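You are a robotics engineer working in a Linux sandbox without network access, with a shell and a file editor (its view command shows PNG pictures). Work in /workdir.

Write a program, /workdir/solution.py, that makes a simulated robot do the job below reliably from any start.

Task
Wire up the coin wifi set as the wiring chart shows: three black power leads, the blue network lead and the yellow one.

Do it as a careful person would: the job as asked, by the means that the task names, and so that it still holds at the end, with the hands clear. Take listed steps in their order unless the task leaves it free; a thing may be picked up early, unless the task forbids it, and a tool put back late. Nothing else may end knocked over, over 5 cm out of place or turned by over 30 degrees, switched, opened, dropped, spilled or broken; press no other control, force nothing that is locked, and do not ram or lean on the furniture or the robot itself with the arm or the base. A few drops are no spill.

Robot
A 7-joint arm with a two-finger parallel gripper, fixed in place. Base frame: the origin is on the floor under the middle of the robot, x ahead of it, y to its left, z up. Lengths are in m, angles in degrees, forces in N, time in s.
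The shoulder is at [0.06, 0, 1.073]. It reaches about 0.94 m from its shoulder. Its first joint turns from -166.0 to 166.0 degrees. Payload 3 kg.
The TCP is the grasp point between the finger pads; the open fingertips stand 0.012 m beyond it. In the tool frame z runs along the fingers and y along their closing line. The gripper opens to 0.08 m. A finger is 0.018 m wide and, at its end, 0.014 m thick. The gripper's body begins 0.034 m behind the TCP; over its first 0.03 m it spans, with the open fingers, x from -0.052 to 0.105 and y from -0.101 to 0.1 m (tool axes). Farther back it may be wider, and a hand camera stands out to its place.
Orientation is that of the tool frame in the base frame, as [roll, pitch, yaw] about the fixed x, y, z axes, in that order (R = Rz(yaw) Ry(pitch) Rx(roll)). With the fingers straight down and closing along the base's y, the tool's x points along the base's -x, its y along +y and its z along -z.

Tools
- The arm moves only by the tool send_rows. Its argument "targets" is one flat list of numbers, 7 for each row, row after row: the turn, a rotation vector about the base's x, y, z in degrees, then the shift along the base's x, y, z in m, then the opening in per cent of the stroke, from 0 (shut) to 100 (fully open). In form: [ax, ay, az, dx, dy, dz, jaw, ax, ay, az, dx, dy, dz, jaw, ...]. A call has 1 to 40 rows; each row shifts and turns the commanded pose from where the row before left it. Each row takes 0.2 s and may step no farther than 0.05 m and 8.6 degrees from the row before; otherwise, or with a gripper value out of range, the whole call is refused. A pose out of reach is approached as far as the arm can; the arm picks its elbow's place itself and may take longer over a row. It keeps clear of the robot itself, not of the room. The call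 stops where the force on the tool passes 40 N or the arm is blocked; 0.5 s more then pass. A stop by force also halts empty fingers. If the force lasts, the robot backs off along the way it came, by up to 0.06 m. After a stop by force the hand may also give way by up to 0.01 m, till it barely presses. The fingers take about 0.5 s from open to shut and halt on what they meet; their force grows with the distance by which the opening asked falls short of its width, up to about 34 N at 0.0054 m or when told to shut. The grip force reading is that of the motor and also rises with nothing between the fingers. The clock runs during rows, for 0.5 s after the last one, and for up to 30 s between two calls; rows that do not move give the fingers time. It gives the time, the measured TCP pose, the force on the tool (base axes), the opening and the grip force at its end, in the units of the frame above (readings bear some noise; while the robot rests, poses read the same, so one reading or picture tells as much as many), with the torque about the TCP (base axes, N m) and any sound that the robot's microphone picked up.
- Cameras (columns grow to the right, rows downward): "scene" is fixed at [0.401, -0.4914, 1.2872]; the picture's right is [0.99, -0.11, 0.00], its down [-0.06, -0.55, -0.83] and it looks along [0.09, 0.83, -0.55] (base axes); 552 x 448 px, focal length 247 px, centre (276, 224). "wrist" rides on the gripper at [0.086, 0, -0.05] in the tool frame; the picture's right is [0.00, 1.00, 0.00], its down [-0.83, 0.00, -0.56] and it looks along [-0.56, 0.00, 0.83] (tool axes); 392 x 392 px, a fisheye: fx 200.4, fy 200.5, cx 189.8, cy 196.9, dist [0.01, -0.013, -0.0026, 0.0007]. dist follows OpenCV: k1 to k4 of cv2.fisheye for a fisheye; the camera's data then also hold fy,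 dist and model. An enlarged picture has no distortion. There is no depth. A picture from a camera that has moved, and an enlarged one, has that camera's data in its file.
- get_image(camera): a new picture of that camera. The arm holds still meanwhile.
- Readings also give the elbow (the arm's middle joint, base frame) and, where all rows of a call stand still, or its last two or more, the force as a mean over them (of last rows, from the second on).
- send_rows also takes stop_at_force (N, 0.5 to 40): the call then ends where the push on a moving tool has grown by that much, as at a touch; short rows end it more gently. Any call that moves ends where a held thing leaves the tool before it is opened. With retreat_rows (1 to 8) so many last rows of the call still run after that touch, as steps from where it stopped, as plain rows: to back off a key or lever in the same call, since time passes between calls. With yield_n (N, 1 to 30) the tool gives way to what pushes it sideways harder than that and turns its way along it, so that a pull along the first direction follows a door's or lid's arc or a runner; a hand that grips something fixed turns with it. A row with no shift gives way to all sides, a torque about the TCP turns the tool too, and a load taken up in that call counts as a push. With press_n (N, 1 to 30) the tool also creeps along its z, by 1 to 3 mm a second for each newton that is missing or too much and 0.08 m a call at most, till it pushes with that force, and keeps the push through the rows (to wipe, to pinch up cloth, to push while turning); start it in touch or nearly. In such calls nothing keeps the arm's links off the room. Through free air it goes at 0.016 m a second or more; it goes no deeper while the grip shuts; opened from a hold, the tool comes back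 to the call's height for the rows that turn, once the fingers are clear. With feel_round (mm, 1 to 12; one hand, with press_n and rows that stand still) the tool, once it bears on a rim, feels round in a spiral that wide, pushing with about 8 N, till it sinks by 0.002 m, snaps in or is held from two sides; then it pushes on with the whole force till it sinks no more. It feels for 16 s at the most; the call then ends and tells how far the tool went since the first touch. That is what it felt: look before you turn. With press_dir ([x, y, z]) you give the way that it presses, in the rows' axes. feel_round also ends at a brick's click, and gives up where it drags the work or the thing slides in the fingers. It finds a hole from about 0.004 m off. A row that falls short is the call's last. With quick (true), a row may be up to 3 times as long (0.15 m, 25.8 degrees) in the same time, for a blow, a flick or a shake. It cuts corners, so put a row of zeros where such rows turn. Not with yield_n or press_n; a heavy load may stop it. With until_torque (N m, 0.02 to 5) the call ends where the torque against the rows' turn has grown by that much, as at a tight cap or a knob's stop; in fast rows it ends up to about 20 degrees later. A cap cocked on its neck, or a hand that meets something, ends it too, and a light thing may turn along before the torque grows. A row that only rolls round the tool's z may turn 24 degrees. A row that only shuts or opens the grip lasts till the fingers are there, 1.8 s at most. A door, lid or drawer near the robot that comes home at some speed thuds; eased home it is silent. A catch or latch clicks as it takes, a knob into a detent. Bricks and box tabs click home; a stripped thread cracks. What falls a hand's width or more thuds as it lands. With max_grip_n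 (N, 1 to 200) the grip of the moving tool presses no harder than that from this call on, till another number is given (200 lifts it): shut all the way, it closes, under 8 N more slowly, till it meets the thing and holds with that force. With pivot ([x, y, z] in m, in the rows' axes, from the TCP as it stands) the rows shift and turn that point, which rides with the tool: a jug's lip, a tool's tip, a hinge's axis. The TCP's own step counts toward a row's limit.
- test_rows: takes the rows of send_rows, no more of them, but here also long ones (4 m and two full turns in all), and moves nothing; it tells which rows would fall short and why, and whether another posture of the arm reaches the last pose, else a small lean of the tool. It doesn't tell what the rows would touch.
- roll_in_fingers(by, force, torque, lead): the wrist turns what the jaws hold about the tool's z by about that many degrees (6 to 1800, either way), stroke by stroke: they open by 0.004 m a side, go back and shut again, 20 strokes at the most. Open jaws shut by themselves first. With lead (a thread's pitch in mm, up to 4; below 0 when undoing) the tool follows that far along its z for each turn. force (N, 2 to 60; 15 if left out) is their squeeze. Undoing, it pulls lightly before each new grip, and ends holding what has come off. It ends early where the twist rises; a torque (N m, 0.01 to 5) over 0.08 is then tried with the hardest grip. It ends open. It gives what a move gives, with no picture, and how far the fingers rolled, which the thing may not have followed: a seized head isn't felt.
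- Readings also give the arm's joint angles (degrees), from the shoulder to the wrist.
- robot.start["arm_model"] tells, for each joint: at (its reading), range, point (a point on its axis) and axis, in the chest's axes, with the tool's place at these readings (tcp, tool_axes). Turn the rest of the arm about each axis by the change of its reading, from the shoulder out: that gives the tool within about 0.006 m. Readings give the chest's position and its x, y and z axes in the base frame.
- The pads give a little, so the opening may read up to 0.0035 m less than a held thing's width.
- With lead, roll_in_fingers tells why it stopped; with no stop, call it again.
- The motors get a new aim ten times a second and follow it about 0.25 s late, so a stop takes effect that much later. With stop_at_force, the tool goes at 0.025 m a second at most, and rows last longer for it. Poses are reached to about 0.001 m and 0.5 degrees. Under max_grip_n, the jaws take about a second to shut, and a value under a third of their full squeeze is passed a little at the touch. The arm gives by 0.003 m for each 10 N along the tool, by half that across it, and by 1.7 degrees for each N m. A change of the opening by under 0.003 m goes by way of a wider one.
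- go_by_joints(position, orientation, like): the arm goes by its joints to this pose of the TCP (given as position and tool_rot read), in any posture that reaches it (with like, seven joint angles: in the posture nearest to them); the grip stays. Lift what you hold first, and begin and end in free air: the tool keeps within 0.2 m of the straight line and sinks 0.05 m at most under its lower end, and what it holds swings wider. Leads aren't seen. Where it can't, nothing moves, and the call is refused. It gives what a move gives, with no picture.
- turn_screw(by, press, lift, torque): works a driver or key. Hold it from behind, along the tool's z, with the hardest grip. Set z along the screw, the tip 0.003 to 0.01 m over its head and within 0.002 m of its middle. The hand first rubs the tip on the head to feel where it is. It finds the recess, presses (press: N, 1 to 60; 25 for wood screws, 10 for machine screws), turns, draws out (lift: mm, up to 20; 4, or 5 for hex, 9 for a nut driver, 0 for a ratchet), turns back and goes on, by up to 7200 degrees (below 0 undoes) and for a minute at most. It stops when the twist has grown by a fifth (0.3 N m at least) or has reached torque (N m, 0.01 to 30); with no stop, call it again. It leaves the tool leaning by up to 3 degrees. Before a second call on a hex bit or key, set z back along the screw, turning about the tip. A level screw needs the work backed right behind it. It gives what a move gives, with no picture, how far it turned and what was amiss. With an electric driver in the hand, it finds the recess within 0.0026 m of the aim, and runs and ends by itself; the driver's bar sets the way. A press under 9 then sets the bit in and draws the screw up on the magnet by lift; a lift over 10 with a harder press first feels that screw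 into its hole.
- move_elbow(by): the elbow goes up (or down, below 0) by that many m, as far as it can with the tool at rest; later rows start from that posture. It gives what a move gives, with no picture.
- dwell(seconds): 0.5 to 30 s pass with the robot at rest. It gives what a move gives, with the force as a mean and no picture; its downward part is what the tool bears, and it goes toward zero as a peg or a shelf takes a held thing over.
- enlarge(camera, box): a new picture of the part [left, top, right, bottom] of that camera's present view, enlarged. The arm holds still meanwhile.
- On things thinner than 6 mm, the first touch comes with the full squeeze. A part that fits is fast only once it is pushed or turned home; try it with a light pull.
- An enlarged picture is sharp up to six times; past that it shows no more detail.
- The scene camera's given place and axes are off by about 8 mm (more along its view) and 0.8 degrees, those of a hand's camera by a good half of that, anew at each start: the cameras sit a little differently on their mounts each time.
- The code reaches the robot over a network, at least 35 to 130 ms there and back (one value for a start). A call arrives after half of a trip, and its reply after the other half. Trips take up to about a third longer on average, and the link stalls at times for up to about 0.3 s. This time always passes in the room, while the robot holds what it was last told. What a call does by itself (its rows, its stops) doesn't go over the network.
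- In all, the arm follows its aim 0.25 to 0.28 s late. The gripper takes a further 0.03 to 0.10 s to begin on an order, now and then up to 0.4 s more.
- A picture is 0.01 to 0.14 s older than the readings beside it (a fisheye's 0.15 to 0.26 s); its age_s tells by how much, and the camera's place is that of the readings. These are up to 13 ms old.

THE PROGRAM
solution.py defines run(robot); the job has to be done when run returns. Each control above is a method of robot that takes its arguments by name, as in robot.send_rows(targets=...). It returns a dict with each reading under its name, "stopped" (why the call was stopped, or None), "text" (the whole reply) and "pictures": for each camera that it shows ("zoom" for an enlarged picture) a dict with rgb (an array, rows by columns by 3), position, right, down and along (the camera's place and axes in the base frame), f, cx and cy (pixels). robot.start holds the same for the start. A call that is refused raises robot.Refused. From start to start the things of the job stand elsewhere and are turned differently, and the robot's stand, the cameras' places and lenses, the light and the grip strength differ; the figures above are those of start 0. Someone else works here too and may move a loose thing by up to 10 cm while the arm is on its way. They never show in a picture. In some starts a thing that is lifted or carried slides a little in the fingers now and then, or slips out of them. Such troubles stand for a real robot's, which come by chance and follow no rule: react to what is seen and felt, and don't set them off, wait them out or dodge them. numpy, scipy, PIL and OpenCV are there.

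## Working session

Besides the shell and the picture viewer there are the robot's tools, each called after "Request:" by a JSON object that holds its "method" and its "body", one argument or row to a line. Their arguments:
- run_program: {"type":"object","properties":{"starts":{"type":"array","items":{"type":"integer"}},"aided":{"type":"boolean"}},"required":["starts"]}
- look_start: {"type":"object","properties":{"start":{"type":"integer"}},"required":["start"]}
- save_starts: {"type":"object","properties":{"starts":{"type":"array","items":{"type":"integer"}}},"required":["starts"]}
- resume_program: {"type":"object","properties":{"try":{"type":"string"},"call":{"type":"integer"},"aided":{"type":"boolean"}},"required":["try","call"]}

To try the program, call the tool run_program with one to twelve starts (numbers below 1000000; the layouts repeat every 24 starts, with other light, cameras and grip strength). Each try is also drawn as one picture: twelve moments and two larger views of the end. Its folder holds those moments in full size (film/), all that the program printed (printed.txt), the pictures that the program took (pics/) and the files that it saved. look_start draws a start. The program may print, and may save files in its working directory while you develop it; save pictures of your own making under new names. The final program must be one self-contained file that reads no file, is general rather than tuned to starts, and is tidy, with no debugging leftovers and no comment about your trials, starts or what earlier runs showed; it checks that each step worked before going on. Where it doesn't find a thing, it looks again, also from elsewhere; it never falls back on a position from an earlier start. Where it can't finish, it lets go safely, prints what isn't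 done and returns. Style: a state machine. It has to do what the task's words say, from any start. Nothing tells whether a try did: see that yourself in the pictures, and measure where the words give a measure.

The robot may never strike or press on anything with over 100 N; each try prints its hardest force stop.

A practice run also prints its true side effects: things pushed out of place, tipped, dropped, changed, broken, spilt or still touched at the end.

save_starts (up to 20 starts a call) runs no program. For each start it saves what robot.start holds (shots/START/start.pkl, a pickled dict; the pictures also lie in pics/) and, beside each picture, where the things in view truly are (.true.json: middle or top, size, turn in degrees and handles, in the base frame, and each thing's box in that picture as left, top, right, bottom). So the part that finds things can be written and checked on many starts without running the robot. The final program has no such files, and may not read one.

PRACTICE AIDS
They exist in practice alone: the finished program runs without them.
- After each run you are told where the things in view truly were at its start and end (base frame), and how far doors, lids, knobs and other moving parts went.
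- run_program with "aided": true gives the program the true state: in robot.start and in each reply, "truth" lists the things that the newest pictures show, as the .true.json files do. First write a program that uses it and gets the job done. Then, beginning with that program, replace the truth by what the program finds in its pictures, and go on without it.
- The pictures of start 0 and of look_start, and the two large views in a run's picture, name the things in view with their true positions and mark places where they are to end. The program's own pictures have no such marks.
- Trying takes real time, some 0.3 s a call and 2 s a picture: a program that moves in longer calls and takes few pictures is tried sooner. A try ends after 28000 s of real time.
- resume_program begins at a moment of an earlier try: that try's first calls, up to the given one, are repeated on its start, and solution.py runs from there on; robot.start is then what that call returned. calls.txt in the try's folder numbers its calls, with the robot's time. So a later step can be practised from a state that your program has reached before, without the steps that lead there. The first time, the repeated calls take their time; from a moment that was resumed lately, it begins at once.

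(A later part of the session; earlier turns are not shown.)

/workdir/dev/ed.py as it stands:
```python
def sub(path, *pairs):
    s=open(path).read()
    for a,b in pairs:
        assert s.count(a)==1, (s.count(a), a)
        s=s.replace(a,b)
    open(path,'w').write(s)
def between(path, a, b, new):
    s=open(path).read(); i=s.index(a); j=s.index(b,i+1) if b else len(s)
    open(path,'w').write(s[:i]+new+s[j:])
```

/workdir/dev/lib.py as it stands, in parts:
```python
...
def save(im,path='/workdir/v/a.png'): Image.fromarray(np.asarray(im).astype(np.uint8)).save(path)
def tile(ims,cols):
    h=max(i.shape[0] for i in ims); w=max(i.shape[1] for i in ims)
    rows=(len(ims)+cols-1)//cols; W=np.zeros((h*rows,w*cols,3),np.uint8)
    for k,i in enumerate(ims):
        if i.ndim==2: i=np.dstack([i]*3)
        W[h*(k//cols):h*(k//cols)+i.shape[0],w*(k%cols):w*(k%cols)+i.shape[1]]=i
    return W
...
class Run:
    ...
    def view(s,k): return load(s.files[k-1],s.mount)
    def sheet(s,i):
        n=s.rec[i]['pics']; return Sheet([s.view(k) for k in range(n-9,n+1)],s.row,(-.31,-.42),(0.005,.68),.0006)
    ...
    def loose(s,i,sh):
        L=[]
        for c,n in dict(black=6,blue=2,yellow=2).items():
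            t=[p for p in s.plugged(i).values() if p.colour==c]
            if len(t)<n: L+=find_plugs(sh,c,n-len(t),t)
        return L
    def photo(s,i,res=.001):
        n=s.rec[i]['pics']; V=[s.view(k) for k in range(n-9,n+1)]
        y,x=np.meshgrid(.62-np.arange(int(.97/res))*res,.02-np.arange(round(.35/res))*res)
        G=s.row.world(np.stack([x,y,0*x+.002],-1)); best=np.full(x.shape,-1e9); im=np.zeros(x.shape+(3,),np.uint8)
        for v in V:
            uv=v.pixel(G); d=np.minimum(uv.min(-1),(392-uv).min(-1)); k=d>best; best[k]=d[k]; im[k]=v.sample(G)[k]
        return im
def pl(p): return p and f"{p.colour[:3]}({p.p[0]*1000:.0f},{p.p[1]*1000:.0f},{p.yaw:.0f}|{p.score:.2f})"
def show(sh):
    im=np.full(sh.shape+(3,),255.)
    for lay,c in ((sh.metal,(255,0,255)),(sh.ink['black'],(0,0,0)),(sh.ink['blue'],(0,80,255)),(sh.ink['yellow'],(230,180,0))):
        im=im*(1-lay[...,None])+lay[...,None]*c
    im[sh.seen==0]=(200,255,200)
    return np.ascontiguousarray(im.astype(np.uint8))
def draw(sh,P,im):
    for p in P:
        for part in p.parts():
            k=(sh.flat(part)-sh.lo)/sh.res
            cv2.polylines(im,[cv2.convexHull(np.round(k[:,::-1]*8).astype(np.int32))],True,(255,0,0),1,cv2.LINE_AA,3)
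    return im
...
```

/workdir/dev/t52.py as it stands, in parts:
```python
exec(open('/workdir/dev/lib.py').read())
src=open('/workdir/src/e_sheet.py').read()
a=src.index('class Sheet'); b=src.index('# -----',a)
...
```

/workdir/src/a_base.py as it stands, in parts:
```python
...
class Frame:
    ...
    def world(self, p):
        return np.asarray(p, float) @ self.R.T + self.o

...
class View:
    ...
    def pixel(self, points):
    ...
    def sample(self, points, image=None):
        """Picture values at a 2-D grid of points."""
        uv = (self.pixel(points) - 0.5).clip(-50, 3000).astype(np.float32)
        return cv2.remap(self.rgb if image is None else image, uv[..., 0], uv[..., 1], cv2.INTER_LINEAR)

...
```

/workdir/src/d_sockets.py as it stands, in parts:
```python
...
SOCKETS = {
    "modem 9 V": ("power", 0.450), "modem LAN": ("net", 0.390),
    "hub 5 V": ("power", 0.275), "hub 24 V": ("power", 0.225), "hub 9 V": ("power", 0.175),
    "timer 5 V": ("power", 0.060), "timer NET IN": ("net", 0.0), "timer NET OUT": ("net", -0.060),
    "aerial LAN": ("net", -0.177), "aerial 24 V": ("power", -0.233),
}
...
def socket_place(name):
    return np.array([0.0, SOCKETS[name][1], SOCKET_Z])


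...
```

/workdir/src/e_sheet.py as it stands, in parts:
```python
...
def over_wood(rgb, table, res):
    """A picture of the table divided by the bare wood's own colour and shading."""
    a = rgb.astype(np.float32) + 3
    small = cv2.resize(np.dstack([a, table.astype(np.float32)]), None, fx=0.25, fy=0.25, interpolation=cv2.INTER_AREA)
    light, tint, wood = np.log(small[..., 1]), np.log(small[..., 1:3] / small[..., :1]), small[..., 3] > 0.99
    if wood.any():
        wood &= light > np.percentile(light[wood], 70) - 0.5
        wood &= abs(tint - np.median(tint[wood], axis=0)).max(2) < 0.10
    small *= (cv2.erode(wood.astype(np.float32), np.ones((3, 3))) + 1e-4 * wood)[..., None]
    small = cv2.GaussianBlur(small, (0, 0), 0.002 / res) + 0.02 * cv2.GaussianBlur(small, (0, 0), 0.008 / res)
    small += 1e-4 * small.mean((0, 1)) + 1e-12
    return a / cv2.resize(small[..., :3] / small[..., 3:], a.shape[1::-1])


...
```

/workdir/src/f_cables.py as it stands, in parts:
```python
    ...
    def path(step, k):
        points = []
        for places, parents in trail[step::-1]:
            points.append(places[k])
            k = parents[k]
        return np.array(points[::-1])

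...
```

```bash
cd /workdir && sed -n '/^BEFORE/,$p' runs/043_start50/log.txt | grep -v "max_grip_n\|stop_at_force': 3" | cut -c1-230
```

```text
BEFORE {'aerial 24 V': -13.4, 'hub 5 V': -13.4, 'timer 5 V': -13.4, 'modem 9 V': -13.4, 'hub 9 V': -12.7, 'modem LAN': -11.3, 'hub 24 V': -13.4, 'timer NET IN': -11.3, 'timer NET OUT': -11.3, 'aerial LAN': -11.3}
   pull aerial 24 V -0.0 [ 6.9 -0.8  0.1] None
   pull aerial 24 V 0.1 [ 8.6 -0.  -0.5] None
   pull aerial 24 V 2.1 [ 9.8 -1.2  0. ] None
   pull hub 5 V 0.1 [4.9 0.6 0.3] None
   pull hub 5 V 0.5 [9.9 2.4 0.5] None
   pull hub 5 V 2.2 [9.4 2.8 0.2] None
   pull hub 5 V 3.2 [ 8.6  1.7 -0.4] None
   pull timer 5 V 0.0 [5.1 2.  0.6] None
   pull timer 5 V 0.4 [ 8.3  2.4 -0.3] None
   pull timer 5 V 2.1 [ 9.   1.6 -0.4] None
   pull timer 5 V 4.0 [ 5.2  2.  -0.2] None
   pull modem 9 V 0.0 [2.4 2.7 0.1] None
   pull modem 9 V 0.1 [ 8.7  4.5 -0.3] None
   pull modem 9 V 1.6 [9.2 4.5 0.6] None
   pull modem 9 V 3.0 [ 8.6  5.2 -0.7] None
   pull modem 9 V 6.1 [3.6 2.6 1.4] None
   pull hub 9 V 0.0 [ 2.3  2.9 -0.5] None
   pull hub 9 V 0.0 [ 6.4  2.3 -0.9] None
   pull hub 9 V 0.6 [9.3 1.4 0. ] None
   pull hub 9 V 2.5 [8.9 2.5 0.6] None
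   pull hub 9 V 5.8 [3.6 2.1 0.4] None
   pull modem LAN 0.1 [5.7 5.3 0.7] None
   pull modem LAN 0.4 [8.6 3.9 0.4] None
   pull modem LAN 0.6 [9.3 2.7 0.3] None
   pull modem LAN 2.2 [10.   3.1 -0.3] None
   pull modem LAN 4.5 [5.9 1.5 0.6] None
   pull hub 24 V 0.0 [4.9 0.5 0.2] None
   pull hub 24 V 0.8 [ 8.7  1.8 -0.7] None
   pull hub 24 V 1.6 [9.9 1.6 0.9] None
   pull hub 24 V 3.3 [ 9.5  1.3 -0.2] None
       598 send {} [-25.4 225.8  32.1] F [0.6 2.5 0.6] 0.0111  pop
   pull hub 24 V 7.6 [0.6 2.5 0.6] pop
   pull timer NET IN 0.0 [ 2.3 -0.   0.1] None
   pull timer NET IN 0.1 [ 7.6  0.8 -0.4] None
   pull timer NET IN 2.3 [8.4 1.3 0.2] None
   pull timer NET IN 3.4 [ 8.8 -0.1  0.6] None
   pull timer NET IN 6.9 [2.6 1.5 0. ] None
   pull timer NET OUT 0.0 [5.7 2.3 0.6] None
   pull timer NET OUT 0.1 [8.8 1.3 0.9] None
   pull timer NET OUT 1.9 [ 8.4  0.6 -0.2] None
   pull timer NET OUT 3.5 [10.   1.1 -0.3] None
PULLED {'aerial 24 V': -14.9, 'hub 5 V': -16.2, 'timer 5 V': -18.4, 'modem 9 V': -18.4, 'hub 9 V': -19.1, 'modem LAN': -16.2, 'hub 24 V': -20.5, 'timer NET IN': -18.4, 'timer NET OUT': -14.9, 'aerial LAN': -11.3}
639 737s/690 finish > scan 
652 739s/696 scan > check_socket ['timer 5 V', 'modem 9 V', 'hub 9 V', 'modem LAN', 'timer NET IN', 'timer NET OUT', 'aerial LAN']
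       661 send {'press_n': 18, 'feel_round': 4} [ -16.3 -175.8   35. ] F [-11.5   0.6   2.8] 0.0144  
661 770s/721 check_socket > try_hold 
       662 send {'press_n': 3} [ -17.5 -175.7   34.8] F [ 1.7 -2.5 -1.4] 0.0144  
       663 send {'stop_at_force': 14} [ -16.3 -175.8   34.9] F [ 0.9 -0.4 -0.3] 0.0144 stopped in row 8: the force on the tool changed by as much as was asked; the commanded pos 
663 774s/724 try_hold > leave_in 
666 778s/725 leave_in > check_socket 
       676 send {'press_n': 18, 'feel_round': 4} [-13.5 -58.8  32.1] F [-0.1  1.2  0.2] 0.0141 stopped in row 10: it sank and bears again, or is held from two sides; the commanded pose  
676 800s/741 check_socket > try_hold 
       677 send {'press_n': 3} [-13.6 -58.8  32.1] F [2.4 1.7 0.1] 0.0141  
       678 send {'stop_at_force': 14} [-13.5 -58.8  32.1] F [-0.8  0.6  0.2] 0.0141 stopped in row 6: the force on the tool changed by as much as was asked; the commanded pos 
678 804s/743 try_hold > leave_in 
681 807s/745 leave_in > check_socket 
       691 send {'press_n': 18, 'feel_round': 4} [-10.5   0.3  34.9] F [-1.5  0.5 -0.1] 0.0143 stopped in row 10: it sank and bears again, or is held from two sides; the commanded pose  
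691 827s/765 check_socket > try_hold 
       692 send {'press_n': 3} [-10.5   0.3  34.8] F [ 3.  -0.4 -0.8] 0.0143  
       693 send {'stop_at_force': 14} [-10.3   0.3  34.8] F [-0.1  0.9  0.8] 0.0143 stopped in row 7: the force on the tool changed by as much as was asked; the commanded pos 
693 831s/768 try_hold > leave_in 
696 834s/769 leave_in > check_socket 
       706 send {'press_n': 18, 'feel_round': 4} [-11.7 390.7  32.1] F [ 0.2 -0.1 -0.3] 0.0141 stopped in row 10: it sank and bears again, or is held from two sides; the commanded pose  
706 857s/785 check_socket > try_hold 
       707 send {'press_n': 3} [-11.8 390.7  32.1] F [0.7 0.3 0.3] 0.0141  
       708 send {'stop_at_force': 14} [-11.7 390.7  32.1] F [ 0.3  0.7 -0.2] 0.0141 stopped in row 6: the force on the tool changed by as much as was asked; the commanded pos 
708 860s/788 try_hold > leave_in 
711 864s/789 leave_in > check_socket 
       720 send {'press_n': 18, 'feel_round': 4} [-11.4 176.   32.3] F [-0.5  0.8  1. ] 0.0113 stopped in row 10: it sank and bears again, or is held from two sides; the commanded pose  
720 881s/802 check_socket > try_hold 
       721 send {'press_n': 3} [-11.4 176.1  32.3] F [ 3.5  0.2 -0.2] 0.0113  
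       722 send {'stop_at_force': 14} [-11.3 176.1  32.2] F [ 0.4  0.1 -1.1] 0.0113 stopped in row 6: the force on the tool changed by as much as was asked; the commanded pos 
722 884s/804 try_hold > leave_in 
725 888s/806 leave_in > check_socket 
       734 send {'press_n': 18, 'feel_round': 4} [-10.4 450.8  33.2] F [-0.6 -0.1  0.1] 0.0109 stopped in row 10: it sank and bears again, or is held from two sides; the commanded pose  
734 907s/818 check_socket > try_hold 
       735 send {'press_n': 3} [-10.4 450.7  33.2] F [3.7 1.  0.3] 0.0109  
       736 send {'stop_at_force': 14} [-10.4 450.8  33.2] F [-0.6  0.   0.3] 0.0109 stopped in row 6: the force on the tool changed by as much as was asked; the commanded pos 
736 910s/820 try_hold > leave_in 
739 914s/821 leave_in > check_socket 
       749 send {'press_n': 18, 'feel_round': 4} [-11.8  60.9  32.2] F [-0.5  0.2  0.6] 0.011 stopped in row 10: it sank and bears again, or is held from two sides; the commanded pose  
749 937s/839 check_socket > try_hold 
       750 send {'press_n': 3} [-11.8  60.9  32.2] F [4.9 0.4 0.4] 0.011  
       751 send {'stop_at_force': 14} [-11.8  60.9  32.2] F [ 0.4  0.1 -0.4] 0.011 stopped in row 6: the force on the tool changed by as much as was asked; the commanded pos 
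751 940s/841 try_hold > leave_in 
754 944s/842 leave_in > scan 
767 948s/849 scan > check_socket ['hub 24 V']
778 966s/861 check_socket > scan 
791 970s/870 sort_out > choose bla(-28,244,58|0.63) | in ['aerial 24 V', 'hub 5 V', 'aerial LAN', 'timer NET OUT', 'timer NET IN', 'modem LAN', 'hub 9 V', 'modem 9 V', 'timer 5 V'] margin 19.5 RAISED [([-16.2, 275.8, 25.6], 90)]
802 986s/882 pinch > shift bla(-28,244,58|0.63) s 147 at [-102.5   90.1] gap 0.0038
       803 send {'stop_at_force': 5} [-120.2   59.3   47.2] F [1.  0.3 0.6] 0.0038  
       804 send {'stop_at_force': 5} [-119.3   59.7  161.7] F [ 2.  -1.  -2.1] 0.0038 stopped in row 14: the force on the tool changed by as much as was asked; the commanded po 
       805 send {'stop_at_force': 4} [-120.2   60.5   20.9] F [ 1.1  0.2 -0.5] 0.0038  
808 1005s/915 shift > scan to bla(-240,160,111|-2.21) at [-120.1   59.7]
821 1009s/924 sort_out > choose bla(-27,192,19|0.56) | in ['aerial 24 V', 'hub 5 V', 'aerial LAN', 'timer NET OUT', 'timer NET IN', 'modem LAN', 'hub 9 V', 'modem 9 V', 'timer 5 V'] margin 19.5 RAISED [([-17.0, 275.1, 25.6], 90)]
830 1026s/935 pinch > shift bla(-27,192,19|0.56) s 39 at [-87.8 185.5] gap 0.0037
       831 send {'stop_at_force': 5} [-89.9 186.8  17.1] F [ 3.7  0.1 -0.3] 0.0037 stopped in row 3: the force on the tool changed by as much as was asked; the commanded pos 
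       832 send {'stop_at_force': 4} [-90.2 186.8  19.3] F [ 3.7 -0.8 -0.9] 0.0037  
835 1033s/941 shift > scan to bla(-230,40,-88|-1.50) at [-91.3 188.3]
848 1036s/948 scan > check_socket ['aerial 24 V']
       857 send {'press_n': 18, 'feel_round': 4} [ -14.5 -231.9   32.8] F [ 0.1  1.7 -0.3] 0.0107 stopped in row 10: it sank and bears again, or is held from two sides; the commanded pose  
857 1061s/967 check_socket > try_hold 
       858 send {'press_n': 3} [ -14.6 -231.8   32.8] F [1.8 1.8 0.1] 0.0107  
       859 send {'stop_at_force': 14} [ -14.5 -231.9   32.9] F [-0.4  1.   0.1] 0.0107 stopped in row 7: the force on the tool changed by as much as was asked; the commanded pos 
859 1064s/969 try_hold > leave_in 
862 1068s/972 leave_in > scan 
       864 go_b {'position': [0.4315, 0.438, 1.1078], 'orientation': [-179.8, -25.6, -135.4], 'like': [49.6962728281168, 0, 0, 100, 0, 100, np.float64(5.009855392850426)]} [-93.9 120.6 367.5] F [-0.4  1.1  0.3] 0.0799  
876 1074s/983 sort_out > choose bla(-29,191,24|0.54) | in ['hub 5 V', 'aerial LAN', 'timer NET OUT', 'timer NET IN', 'modem LAN', 'hub 9 V', 'modem 9 V', 'timer 5 V', 'aerial 24 V'] margin 23.6 RAISED [([-17.0, 275.1, 25.6], 90)]
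887 1091s/995 pinch > shift bla(-29,191,24|0.54) s 60 at [-109.6  198.9] gap 0.0035
       888 send {'stop_at_force': 5} [-112.6  201.4   20.3] F [ 2.7 -1.4 -1. ] 0.0035 stopped in row 4: the force on the tool changed by as much as was asked; the commanded pos 
       889 send {'stop_at_force': 4} [-112.8  201.2   19.2] F [ 3.8 -0.8  0.1] 0.0035  
892 1098s/1001 shift > scan to bla(-230,40,-83|-1.45) at [-115.4  201.4]
905 1101s/1010 sort_out > choose bla(-29,192,24|0.54) | in ['hub 5 V', 'aerial LAN', 'timer NET OUT', 'timer NET IN', 'modem LAN', 'hub 9 V', 'modem 9 V', 'timer 5 V', 'aerial 24 V'] margin 23.6 RAISED [([-17.0, 275.1, 25.6], 90)]
914 1116s/1021 pinch > shift bla(-29,192,24|0.54) s 129 at [-115.3   74. ] gap 0.0034
       915 send {'stop_at_force': 5} [-132.1   43.7   47.5] F [-0.3  0.1  0.1] 0.0034  
       916 send {'stop_at_force': 5} [-132.6   44.7  119.8] F [ 1.5  0.8 -1.4] 0.0035 stopped in row 9: the force on the tool changed by as much as was asked; the commanded pos 
       917 send {'stop_at_force': 4} [-132.2   43.8   20.4] F [-0.1 -1.2  0. ] 0.0037  
920 1132s/1047 shift > scan to bla(-240,220,101|-1.49) at [-132.7   44.3]
933 1135s/1056 sort_out > choose bla(-17,131,-2|0.57) | in ['hub 5 V', 'aerial LAN', 'timer NET OUT', 'timer NET IN', 'modem LAN', 'hub 9 V', 'modem 9 V', 'timer 5 V', 'aerial 24 V'] margin 23.6 RAISED [([-17.0, 275.1, 25.6], 90)]
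933 1135s/1057 choose > unplug 
       941 send {} [ -48.9 -233.2   32.7] F [ 0.6  0.8 -0.5] 0.0108  pop
941 1156s/1066 unplug > hoist 
       943 send {'stop_at_force': 5} [-169.8 -199.2  615.7] F [ 0.6  0.8 -0.5] 0.0108  
948 1200s/1124 hoist > carry landing bla(-150,320,91|-2.08)
955 1210s/1138 carry > insert true held [ 4.4 -0.1 -7.1] tilt 91 pic 289 j [21.5, 50.1, -3.0, 88.6, 3.7, 41.0, -28.0]
       956 send {'stop_at_force': 16} [ -17.7 -232.1   32.1] F [-2.8  2.8  1.1] 0.0109 stopped in row 17: the force on the tool changed by as much as was asked; the commanded po snap
956 1214s/1143 insert > try_hold 
       957 send {'press_n': 3} [ -17.8 -232.1   32. ] F [ 4.   0.8 -1.2] 0.0109  
       958 send {'stop_at_force': 14} [ -17.7 -232.1   32.1] F [-4.   1.9  1.4] 0.0109 stopped in row 6: the force on the tool changed by as much as was asked; the commanded pos 
958 1217s/1145 try_hold > leave_in 
961 1221s/1146 leave_in > scan 
974 1225s/1156 sort_out > choose bla(-147,191,50|0.64) | in ['hub 5 V', 'aerial LAN', 'timer NET OUT', 'timer NET IN', 'modem LAN', 'hub 9 V', 'modem 9 V', 'timer 5 V', 'aerial 24 V'] margin 23.6 RAISED [([-17.0, 275.1, 25.6], 90)
974 1225s/1156 make_way > approach bla(-147,191,50|0.64) -> hub 24 V cost 0.0  roll 0 z 13.6
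978 1232s/1158 approach > take bla(-147,191,50|0.64) -> hub 24 V cost 0.0  roll 0 z 13.6
       TEST True
      SHED [-148.2  189.8  120.2] [50.  -0.2  0. ]
993 1254s/1177 take > carry gap 0.0108 held [ 2.1  0.  -8.2]
1002 1262s/1191 carry > insert true held [ 2.3  0.4 -9. ] tilt 87 pic 304 j [59.0, 42.8, -0.5, 102.4, 0.7, 35.2, 13.1]
       1003 send {'stop_at_force': 16} [-24.4 225.3  31.6] F [-1.6 -0.6  0.5] 0.0108 stopped in row 13: the force on the tool changed by as much as was asked; the commanded po 
       1004 send {'press_n': 18, 'feel_round': 4} [-14.6 225.9  34.6] F [0.2 0.2 0.4] 0.0108 stopped in row 10: it sank and bears again, or is held from two sides; the commanded pose  snap
1004 1271s/1203 insert > try_hold 
       1005 send {'press_n': 3} [-14.7 226.   34.5] F [ 4.1 -0.  -1.6] 0.0108  
       1006 send {'stop_at_force': 14} [-14.6 225.9  34.6] F [-0.6 -0.7  0.3] 0.0108 stopped in row 6: the force on the tool changed by as much as was asked; the commanded pos 
1006 1274s/1205 try_hold > leave_in 
1009 1278s/1207 leave_in > scan 
1022 1282s/1214 sort_out > choose  | in ['hub 5 V', 'aerial LAN', 'timer NET OUT', 'timer NET IN', 'modem LAN', 'hub 9 V', 'modem 9 V', 'timer 5 V', 'aerial 24 V', 'hub 24 V'] margin 23.6 RAISED [([-17.0, 275.1, 25.6], 90)]
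1022 1282s/1214 choose > finish 
END {'hub 5 V': -17.0, 'aerial LAN': -11.3, 'timer NET OUT': -11.3, 'timer NET IN': -12.7, 'modem LAN': -12.0, 'hub 9 V': -13.4, 'modem 9 V': -13.4, 'timer 5 V': -13.4, 'aerial 24 V': -13.4, 'hub 24 V': -12.7}
1024 1284s/1215 finish > None 
```

```bash
cd /workdir && grep -v '^   ' runs/043_start57/log.txt | cut -c1-330; cat > dev/t58.py <<'E'
exec(open('/workdir/dev/lib.py').read())
r=Run(sys.argv[1]); ims=[]
for i in map(int,sys.argv[2:]):
    sh=r.sheet(i); ims+= [cv2.resize(r.photo(i,.001),(970,350)), cv2.resize(draw(sh,r.loose(i,sh),show(sh))[::-1,::-1],(1100,315))]
save(tile(ims,2))
E
python3 dev/t58.py 043_start57 0 3
```

```text
4 6s/4 find_devices > survey 
31 30s/19 survey > scan [0.47638865497414656, 0.45530924529607686, 0.7411146285622525] 45.01809213048588 [0.002365654948718312, 0.00393085258666597, -0.006779218152274718, 0.0002168555191373747, -0.0030795830956634393, 0.0021310667522540013]
44 35s/28 sort_out > choose bla(-94,187,-83|0.39) bla(-227,130,-98|0.37) bla(-207,44,69|0.34) bla(-170,31,69|0.33) blu(-147,124,-116|1.01) blu(-111,106,-116|0.98) yel(-60,4,78|0.97) yel(-99,12,77|0.88) | in [] margin 0.0 MISSING
44 35s/28 make_way > approach bla(-170,31,69|0.33) -> aerial 24 V cost 0.0  roll 0 z 13.6
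48 43s/31 approach > take bla(-170,30,69|0.33) -> aerial 24 V cost 0.0  roll 0 z 13.6
58 56s/36 take > carry gap 0.0106 held [ 2.8  0.  -7. ]
65 66s/47 carry > insert true held [ 3.3 -0.  -8.2] tilt 90 pic 31 j [30.2, 38.6, -4.6, 111.1, 5.9, 30.2, -23.8]
66 70s/51 insert > try_hold 
68 74s/53 try_hold > leave_in 
71 78s/55 leave_in > scan 
84 82s/61 scan > check_socket ['aerial 24 V']
92 104s/71 check_socket > try_hold 
94 107s/73 try_hold > leave_in 
97 111s/75 leave_in > scan 
110 116s/84 sort_out > choose bla(-228,130,-98|0.41) bla(-94,187,-83|0.39) bla(-268,134,-98|0.39) bla(-208,44,70|0.39) blu(-147,124,-116|1.02) blu(-112,106,-116|0.99) yel(-60,4,77|0.97) yel(-99,12,77|0.87) | in ['aerial 24 V'] margin 0.9 MISPAIRED MISSING
110 116s/84 make_way > approach bla(-208,44,70|0.39) -> timer 5 V cost 0.0  roll 0 z 13.6
114 124s/87 approach > take bla(-208,43,70|0.39) -> timer 5 V cost 0.0  roll 0 z 13.6
123 137s/93 take > carry gap 0.0106 held [ 2.   0.  -7.5]
131 146s/103 carry > insert true held [ 3.2  0.1 -8.9] tilt 91 pic 57 j [53.7, 35.2, -0.1, 117.5, 0.0, 27.2, 8.6]
132 150s/107 insert > try_hold 
134 154s/109 try_hold > leave_in 
137 158s/111 leave_in > scan 
150 162s/119 sort_out > choose bla(-94,187,-83|0.35) blu(-147,124,-116|0.98) blu(-112,106,-116|0.95) yel(-60,4,77|0.96) yel(-99,12,78|0.91) | in ['aerial 24 V', 'timer 5 V'] margin 0.0 MISSING
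150 162s/119 choose > scan 
163 168s/127 sort_out > choose bla(-94,187,-82|0.45) blu(-111,106,-115|0.96) blu(-147,124,-116|0.95) yel(-99,12,77|0.96) yel(-60,4,77|0.92) | in ['aerial 24 V', 'timer 5 V'] margin 0.0 MISSING
163 168s/128 choose > unplug 
173 190s/139 unplug > hoist 
176 216s/176 hoist > lay_down landing bla(-190,220,96|-1.06)
181 226s/188 lay_down > scan to bla(-160,-240,-3|-0.26) at [-159.9 -241.2]
194 231s/198 sort_out > choose bla(-94,187,-83|0.42) blu(-147,124,-116|1.00) blu(-111,106,-117|0.98) yel(-60,4,77|0.96) yel(-99,12,77|0.88) | in ['timer 5 V'] margin 0.0 MISSING
194 231s/198 choose > scan 
207 237s/208 sort_out > choose bla(-94,187,-82|0.46) blu(-111,106,-116|0.97) blu(-147,124,-116|0.95) yel(-60,4,77|0.96) yel(-99,12,77|0.91) | in ['timer 5 V'] margin 0.0 MISSING
207 237s/208 choose > unplug 
215 258s/219 unplug > hoist 
222 299s/268 hoist > carry landing bla(-180,370,97|-3.72)
232 311s/283 carry > insert true held [ 4.6  0.2 -5.4] tilt 85 pic 103 j [76.3, 37.9, -21.3, 116.7, 26.8, 29.9, -9.5]
233 315s/287 insert > try_hold 
235 319s/290 try_hold > leave_in 
238 323s/291 leave_in > scan 
252 328s/302 sort_out > choose bla(-222,305,82|0.39) blu(-147,124,-117|0.99) blu(-112,106,-116|0.97) yel(-60,4,77|0.98) yel(-100,12,78|0.70) | in ['timer 5 V'] margin 0.0 MISSING
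252 328s/302 choose > scan 
265 334s/308 scan > check_socket ['timer 5 V']
275 356s/322 check_socket > try_hold 
277 360s/325 try_hold > leave_in 
280 364s/327 leave_in > scan 
293 368s/337 sort_out > choose bla(-267,134,-98|0.40) bla(-94,187,-83|0.39) bla(-222,305,80|0.39) blu(-111,106,-116|0.95) blu(-147,124,-116|0.94) yel(-60,4,77|0.92) yel(-99,12,78|0.69) | in ['timer 5 V'] margin 0.0 MISPAIRED MISSING
293 368s/337 make_way > approach bla(-267,134,-98|0.40) -> hub 5 V cost 0.2  roll 0 z 13.6
297 378s/341 approach > take bla(-268,133,-98|0.40) -> hub 5 V cost 0.2  roll 0 z 13.6
306 391s/346 take > carry gap 0.0105 held [ 1.7  0.  -7.5]
316 402s/361 carry > insert true held [ 1.6 -0.1 -8.8] tilt 90 pic 140 j [78.8, 43.8, -6.7, 101.0, 8.1, 35.7, 22.2]
317 407s/365 insert > try_hold 
319 410s/367 try_hold > leave_in 
322 414s/368 leave_in > scan 
335 418s/377 sort_out > choose bla(-94,187,-83|0.38) blu(-147,124,-116|1.01) blu(-112,106,-117|0.97) yel(-60,4,78|0.98) yel(-99,12,79|0.70) | in ['timer 5 V', 'hub 5 V'] margin 0.0 MISSING
335 418s/377 choose > unplug 
345 439s/389 unplug > lay_down 
350 452s/402 lay_down > scan to bla(-160,260,56|-1.24) at [-159.8  259.8]
363 456s/409 scan > check_socket ['hub 5 V']
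373 480s/422 check_socket > try_hold 
375 483s/424 try_hold > leave_in 
378 488s/426 leave_in > scan 
391 491s/434 sort_out > choose bla(-158,262,16|0.48) bla(-94,187,-83|0.44) blu(-147,124,-117|1.02) blu(-111,106,-116|1.00) yel(-60,4,78|0.97) yel(-99,12,78|0.93) | in ['hub 5 V'] margin 0.0 MISSING
391 491s/435 choose > scan 
404 498s/444 sort_out > choose bla(-94,187,-83|0.36) blu(-147,124,-116|0.93) blu(-112,106,-116|0.92) yel(-100,12,77|0.95) yel(-61,4,77|0.92) | in ['hub 5 V'] margin 0.0 MISSING
404 498s/445 choose > unplug 
411 518s/454 unplug > hoist 
418 562s/518 hoist > carry landing bla(-180,-180,-95|-2.38)
424 570s/531 carry > insert true held [ 4.9 -0.  -6.9] tilt 88 pic 186 j [70.3, 43.4, 2.4, 101.5, -2.7, 35.3, 29.1]
425 574s/536 insert > try_hold 
427 578s/539 try_hold > leave_in 
430 582s/540 leave_in > scan 
443 586s/550 sort_out > None bla(-132,276,21|0.41) bla(-94,187,-83|0.36) blu(-147,124,-116|0.98) blu(-111,106,-116|0.96) yel(-60,4,77|0.96) yel(-99,12,77|0.90) | in ['hub 5 V'] margin 0.0 MISSING
```

View /workdir/v/a.png

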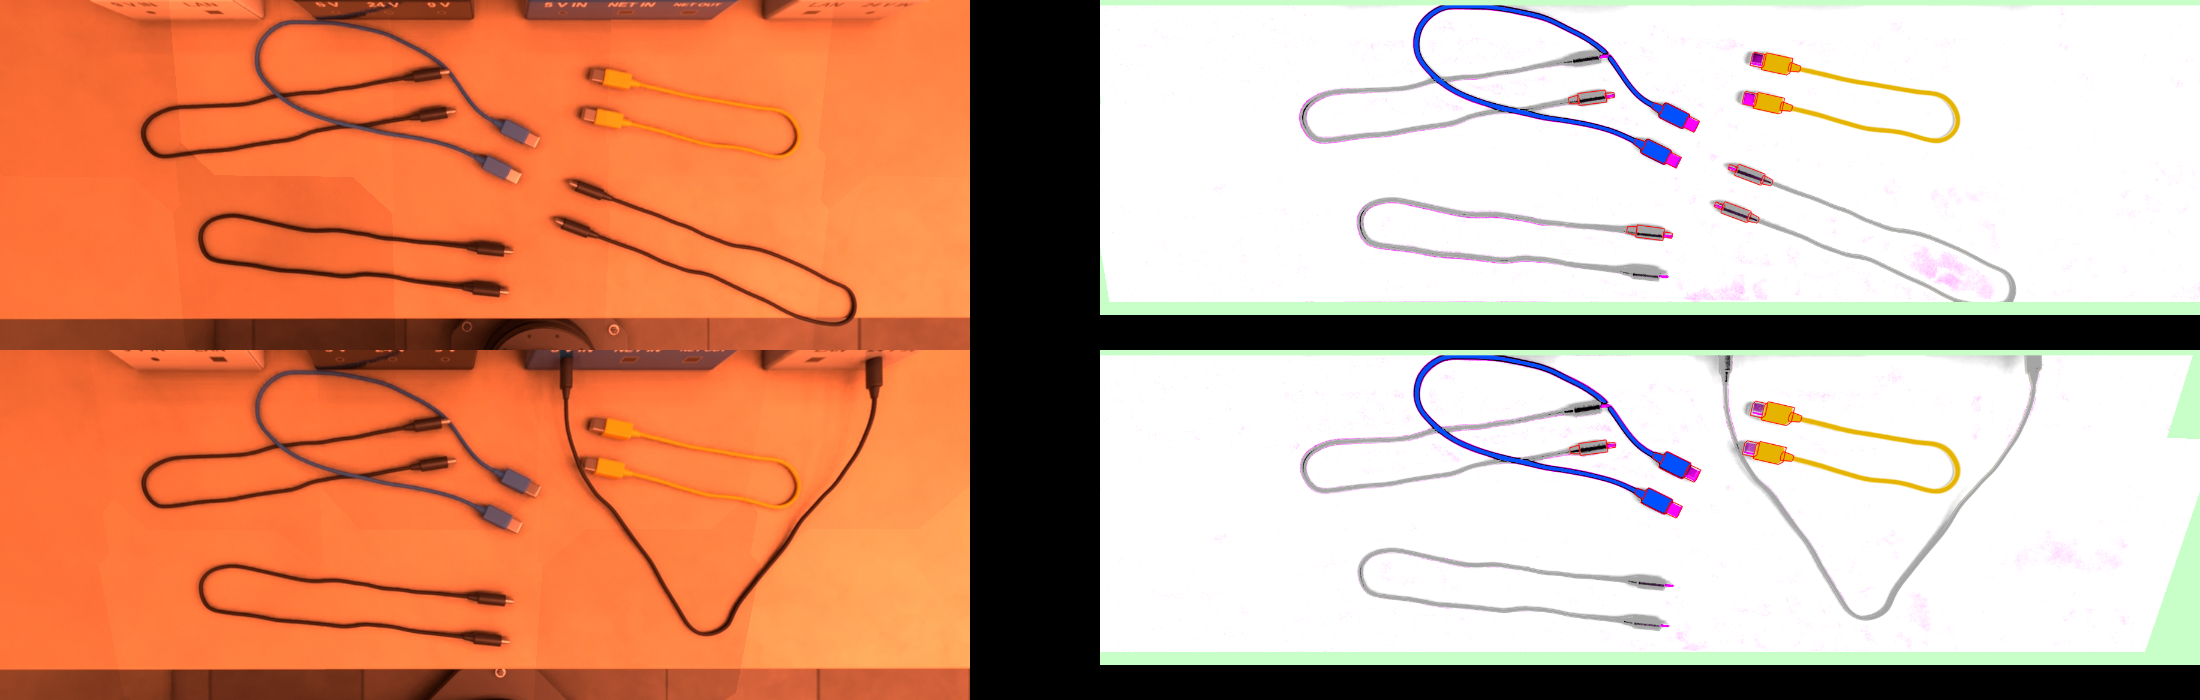

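```bash
cd /workdir && cat > /tmp/e2.py <<'E'
exec(open('/workdir/dev/ed.py').read())
sub('src/e_sheet.py',
('''    return a / cv2.resize(small[..., :3] / small[..., 3:], a.shape[1::-1])
''','''    bare = cv2.resize(small[..., :3] / small[..., 3:], a.shape[1::-1])
    a /= bare
    a[..., 0] = np.where(bare[..., 0] > 254, a[..., :2].min(2), a[..., 0])      # where the wood's red is overexposed
    return a
'''))
E
python3 /tmp/e2.py; python3 dev/t58.py 043_start57 0 3; cp v/a.png v/b.png; python3 - <<'E'
exec(open('/workdir/dev/lib.py').read())
r=Run('043_start57')
for i in (0,3,5,9): print([pl(p) for p in r.loose(i,r.sheet(i))])
r=Run('043_start50'); nums=[int(os.path.basename(f).split('_')[0]) for f in r.files]
print([(x['call'],x['pics']) for x in r.rec])
n0=[x for x in r.rec if len(x['plugged'])==10][0]['pics']; ims=[]
for n in (n0,n0+13):
    V=[r.view(k) for k in range(n-9,n+1)]; print([os.path.basename(r.files[k-1]) for k in (n-10,n-9,n)])
    for s in SOCKETS:
        y,x=np.meshgrid(np.linspace(.018,-.018,180),np.linspace(.015,-.055,350)); G=r.row.world(socket_place(s)+np.stack([x,y,0*x+.004],-1))
        v=max(V,key=lambda v:np.minimum(v.pixel(G),392-v.pixel(G)).min()); im=v.sample(G); im=(255*(im/255)**.7).astype(np.uint8); im[75,:20]=im[75,-20:]=(255,0,0); ims.append(im)
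save(tile(ims,10))
E
```

```text
['bla(-94,187,-83|0.47)', 'bla(-207,45,69|0.46)', 'bla(-228,130,-97|0.46)', 'bla(-268,134,-97|0.45)', 'bla(-170,31,69|0.43)', 'blu(-147,124,-116|1.01)', 'blu(-111,106,-116|0.98)', 'yel(-60,4,77|0.98)', 'yel(-99,12,77|0.97)']
['bla(-228,130,-98|0.47)', 'bla(-94,187,-82|0.46)', 'bla(-268,134,-98|0.45)', 'blu(-111,106,-115|0.95)', 'blu(-147,124,-116|0.95)', 'yel(-60,4,77|0.95)', 'yel(-99,12,77|0.93)']
['bla(-228,130,-98|0.47)', 'bla(-268,134,-98|0.46)', 'bla(-94,187,-82|0.46)', 'blu(-111,106,-116|0.97)', 'blu(-147,124,-116|0.95)', 'yel(-60,4,77|0.95)', 'yel(-99,12,77|0.89)']
['bla(-158,262,16|0.53)', 'bla(-94,187,-83|0.44)', 'blu(-147,124,-117|1.02)', 'blu(-111,106,-116|1.00)', 'yel(-60,4,78|0.99)', 'yel(-99,12,77|0.99)']
[(44, 27), (85, 42), (126, 57), (164, 72), (207, 87), (248, 102), (289, 117), (356, 143), (399, 158), (443, 173), (492, 188), (791, 224), (821, 237), (876, 261), (905, 274), (933, 287), (974, 300), (1022, 315)]
['526_wrist.png', '527_zoom.png', '536_zoom.png']
['688_wrist.png', '691_wrist.png', '700_zoom.png']
```

View /workdir/v/a.png

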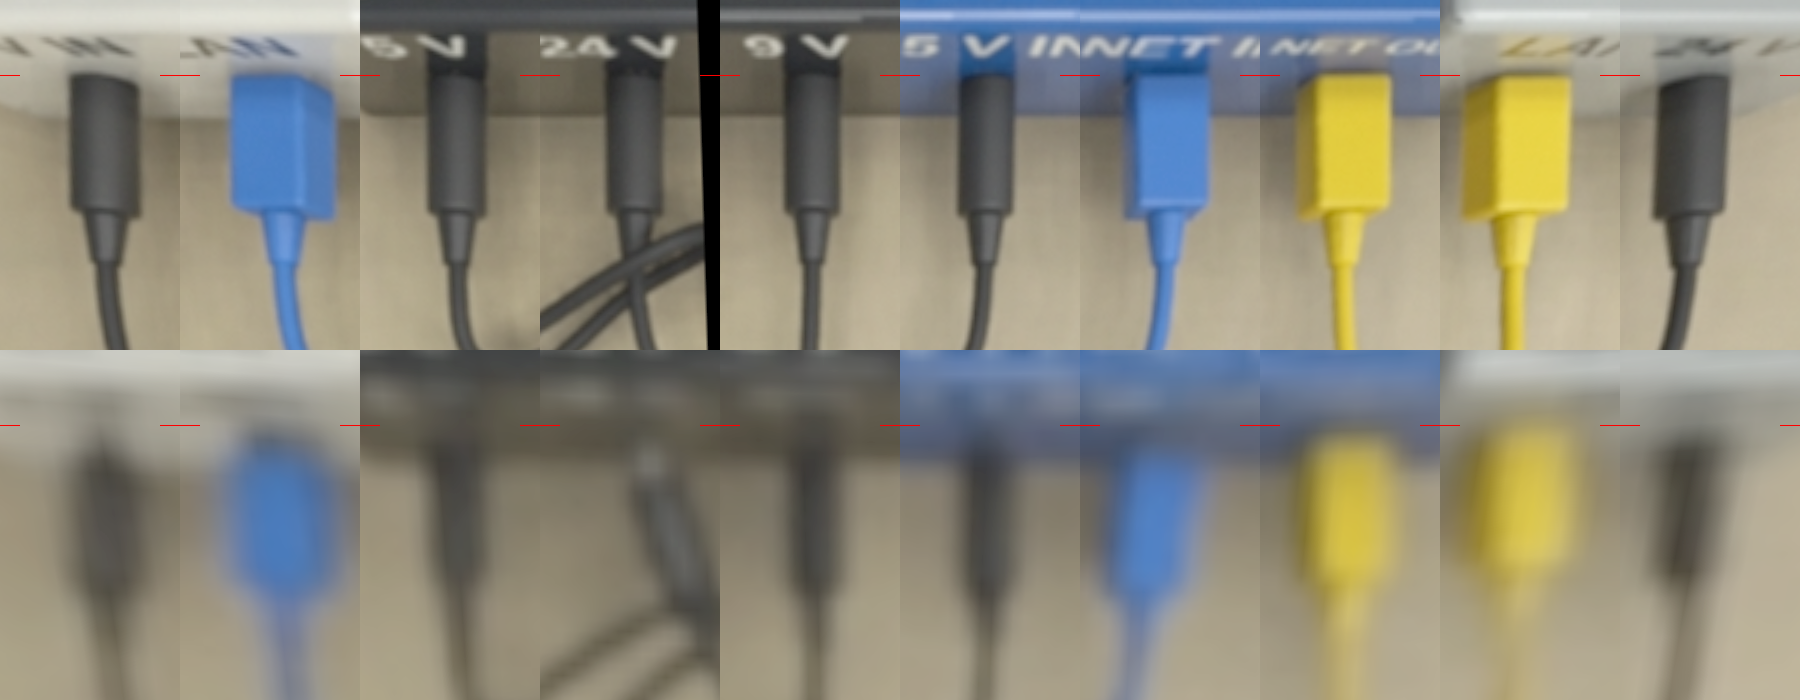

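View /workdir/v/b.png

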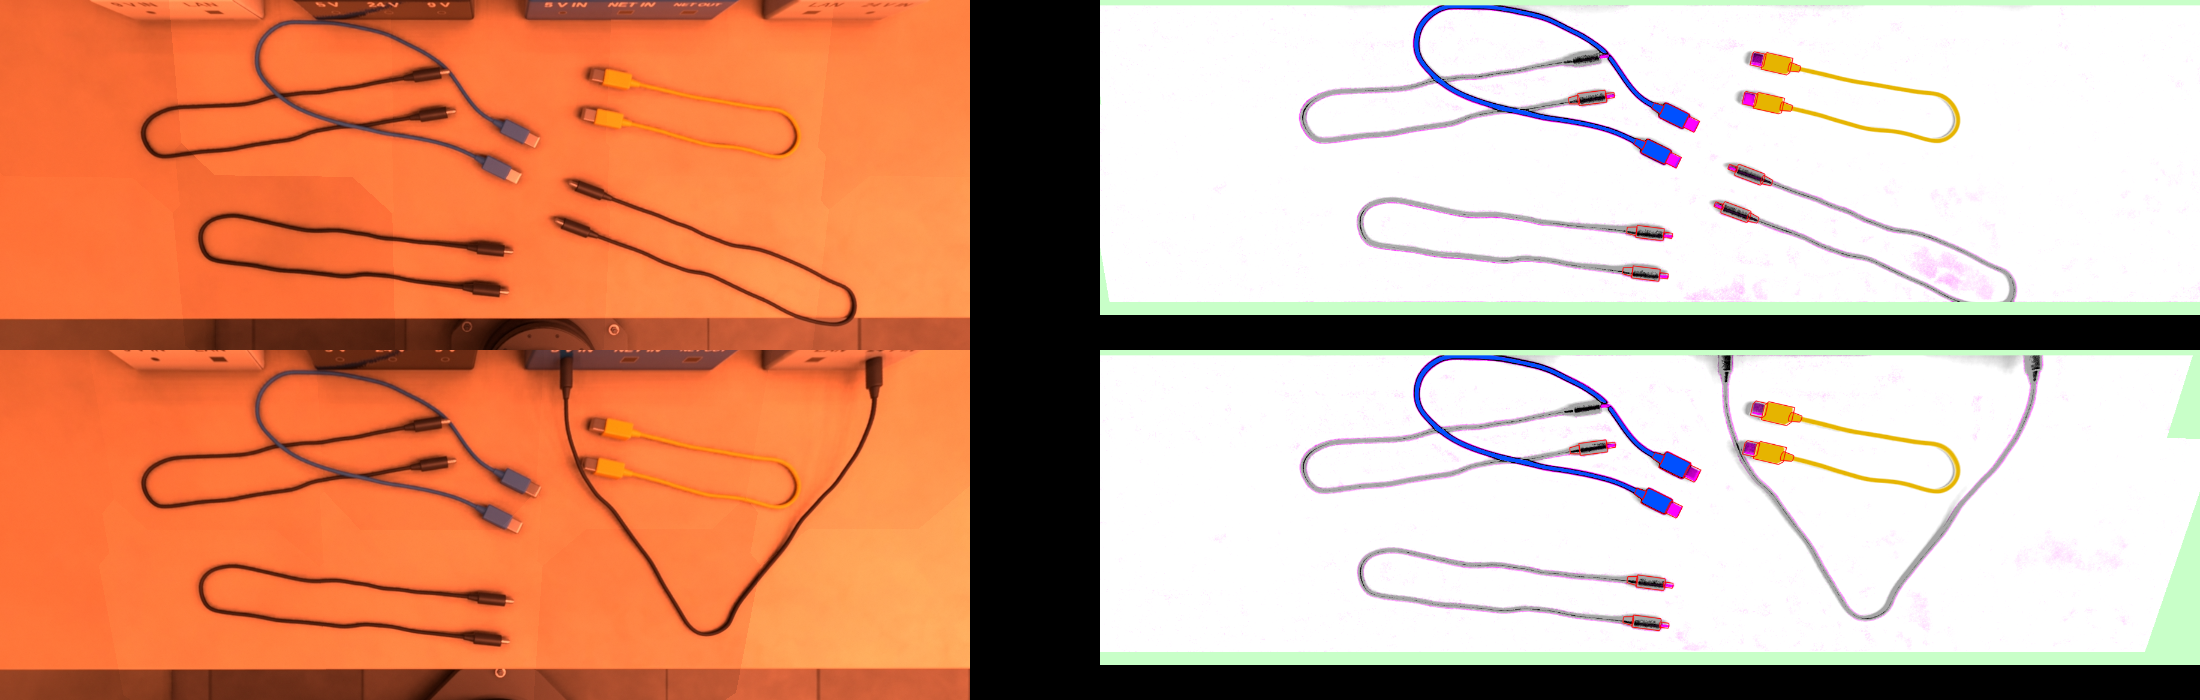

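```bash
cd /workdir && python3 - <<'E'
exec(open('/workdir/dev/lib.py').read())
for name in ('043_start57','043_start50','035_start49','035_start54'):
    r=Run(name); v=r.view(r.rec[0]['pics']-5); a=v.rgb.reshape(-1,3).astype(float); 
    T=[t for t in r.rec[0]['truth'] if t['name'].startswith('power plug')]
    for t in T[:6]:
        p=np.array(t['centre']); V=[r.view(k) for k in range(r.rec[0]['pics']-9,r.rec[0]['pics']+1)]; v=max(V,key=lambda v:np.minimum(v.pixel(p),392-v.pixel(p)).min())
        u=v.pixel(p).astype(int); w=v.rgb[max(u[1]-40,0):u[1]+40,max(u[0]-40,0):u[0]+40].reshape(-1,3); b=np.median(v.rgb[u[1]-5:u[1]+6,u[0]-5:u[0]+6].reshape(-1,3),0); wd=np.median(w,0)
        print(name[-2:],b,wd,((b+3)/(wd+3)).round(2))
r=Run('043_start50')
n0=[x for x in r.rec if len(x['plugged'])==10][0]['pics']; ims=[]
for n in (n0,n0+14):
    V=[r.view(k) for k in range(n-9,n+1)]
    for s in SOCKETS:
        y,x=np.meshgrid(np.linspace(.018,-.018,180),np.linspace(.015,-.055,350)); G=r.row.world(socket_place(s)+np.stack([x,y,0*x+.004],-1))
        v=max(V,key=lambda v:np.minimum(v.pixel(G),392-v.pixel(G)).min()); im=v.sample(G); im=(255*(im/255)**.7).astype(np.uint8); im[75,:20]=im[75,-20:]=(255,0,0); ims.append(im)
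save(tile(ims,10))
E
```

```text
57 [89. 37. 20.] [253. 110.  56.] [0.36 0.35 0.39]
57 [94. 40. 22.] [239. 102.  53.] [0.4  0.41 0.45]
57 [100.  42.  24.] [254. 117.  60.] [0.4  0.38 0.43]
57 [107.  47.  27.] [254. 115.  59.] [0.43 0.42 0.48]
57 [82. 33. 18.] [254. 115.  59.] [0.33 0.31 0.34]
57 [85. 35. 19.] [254. 114.  58.] [0.34 0.32 0.36]
50 [53. 54. 54.] [167. 155. 126.] [0.33 0.36 0.44]
50 [55. 56. 57.] [163. 152. 121.] [0.35 0.38 0.48]
50 [68. 69. 68.] [155. 143. 110.] [0.45 0.49 0.63]
50 [68. 69. 68.] [160. 148. 115.] [0.44 0.48 0.6 ]
50 [37. 38. 37.] [152. 141. 111.] [0.26 0.28 0.35]
50 [39. 39. 38.] [150. 139. 109.] [0.27 0.3  0.37]
49 [60. 56. 51.] [154. 135. 109.] [0.4  0.43 0.48]
49 [61. 56. 52.] [160. 139. 109.] [0.39 0.42 0.49]
49 [82. 76. 70.] [212. 184. 140.] [0.4  0.42 0.51]
49 [73. 68. 62.] [189. 164. 125.] [0.4  0.43 0.51]
49 [63. 58. 53.] [198. 171. 129.] [0.33 0.35 0.42]
49 [58. 54. 49.] [186. 161. 121.] [0.32 0.35 0.42]
54 [57. 59. 58.] [177. 167. 132.] [0.33 0.36 0.45]
54 [56. 58. 57.] [172. 162. 128.] [0.34 0.37 0.46]
54 [68. 70. 67.] [182. 171. 137.] [0.38 0.42 0.5 ]
54 [67. 69. 69.] [172. 160. 124.] [0.4  0.44 0.57]
54 [62. 64. 63.] [183. 172. 137.] [0.35 0.38 0.47]
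54 [62. 64. 62.] [182. 171. 135.] [0.35 0.39 0.47]
```

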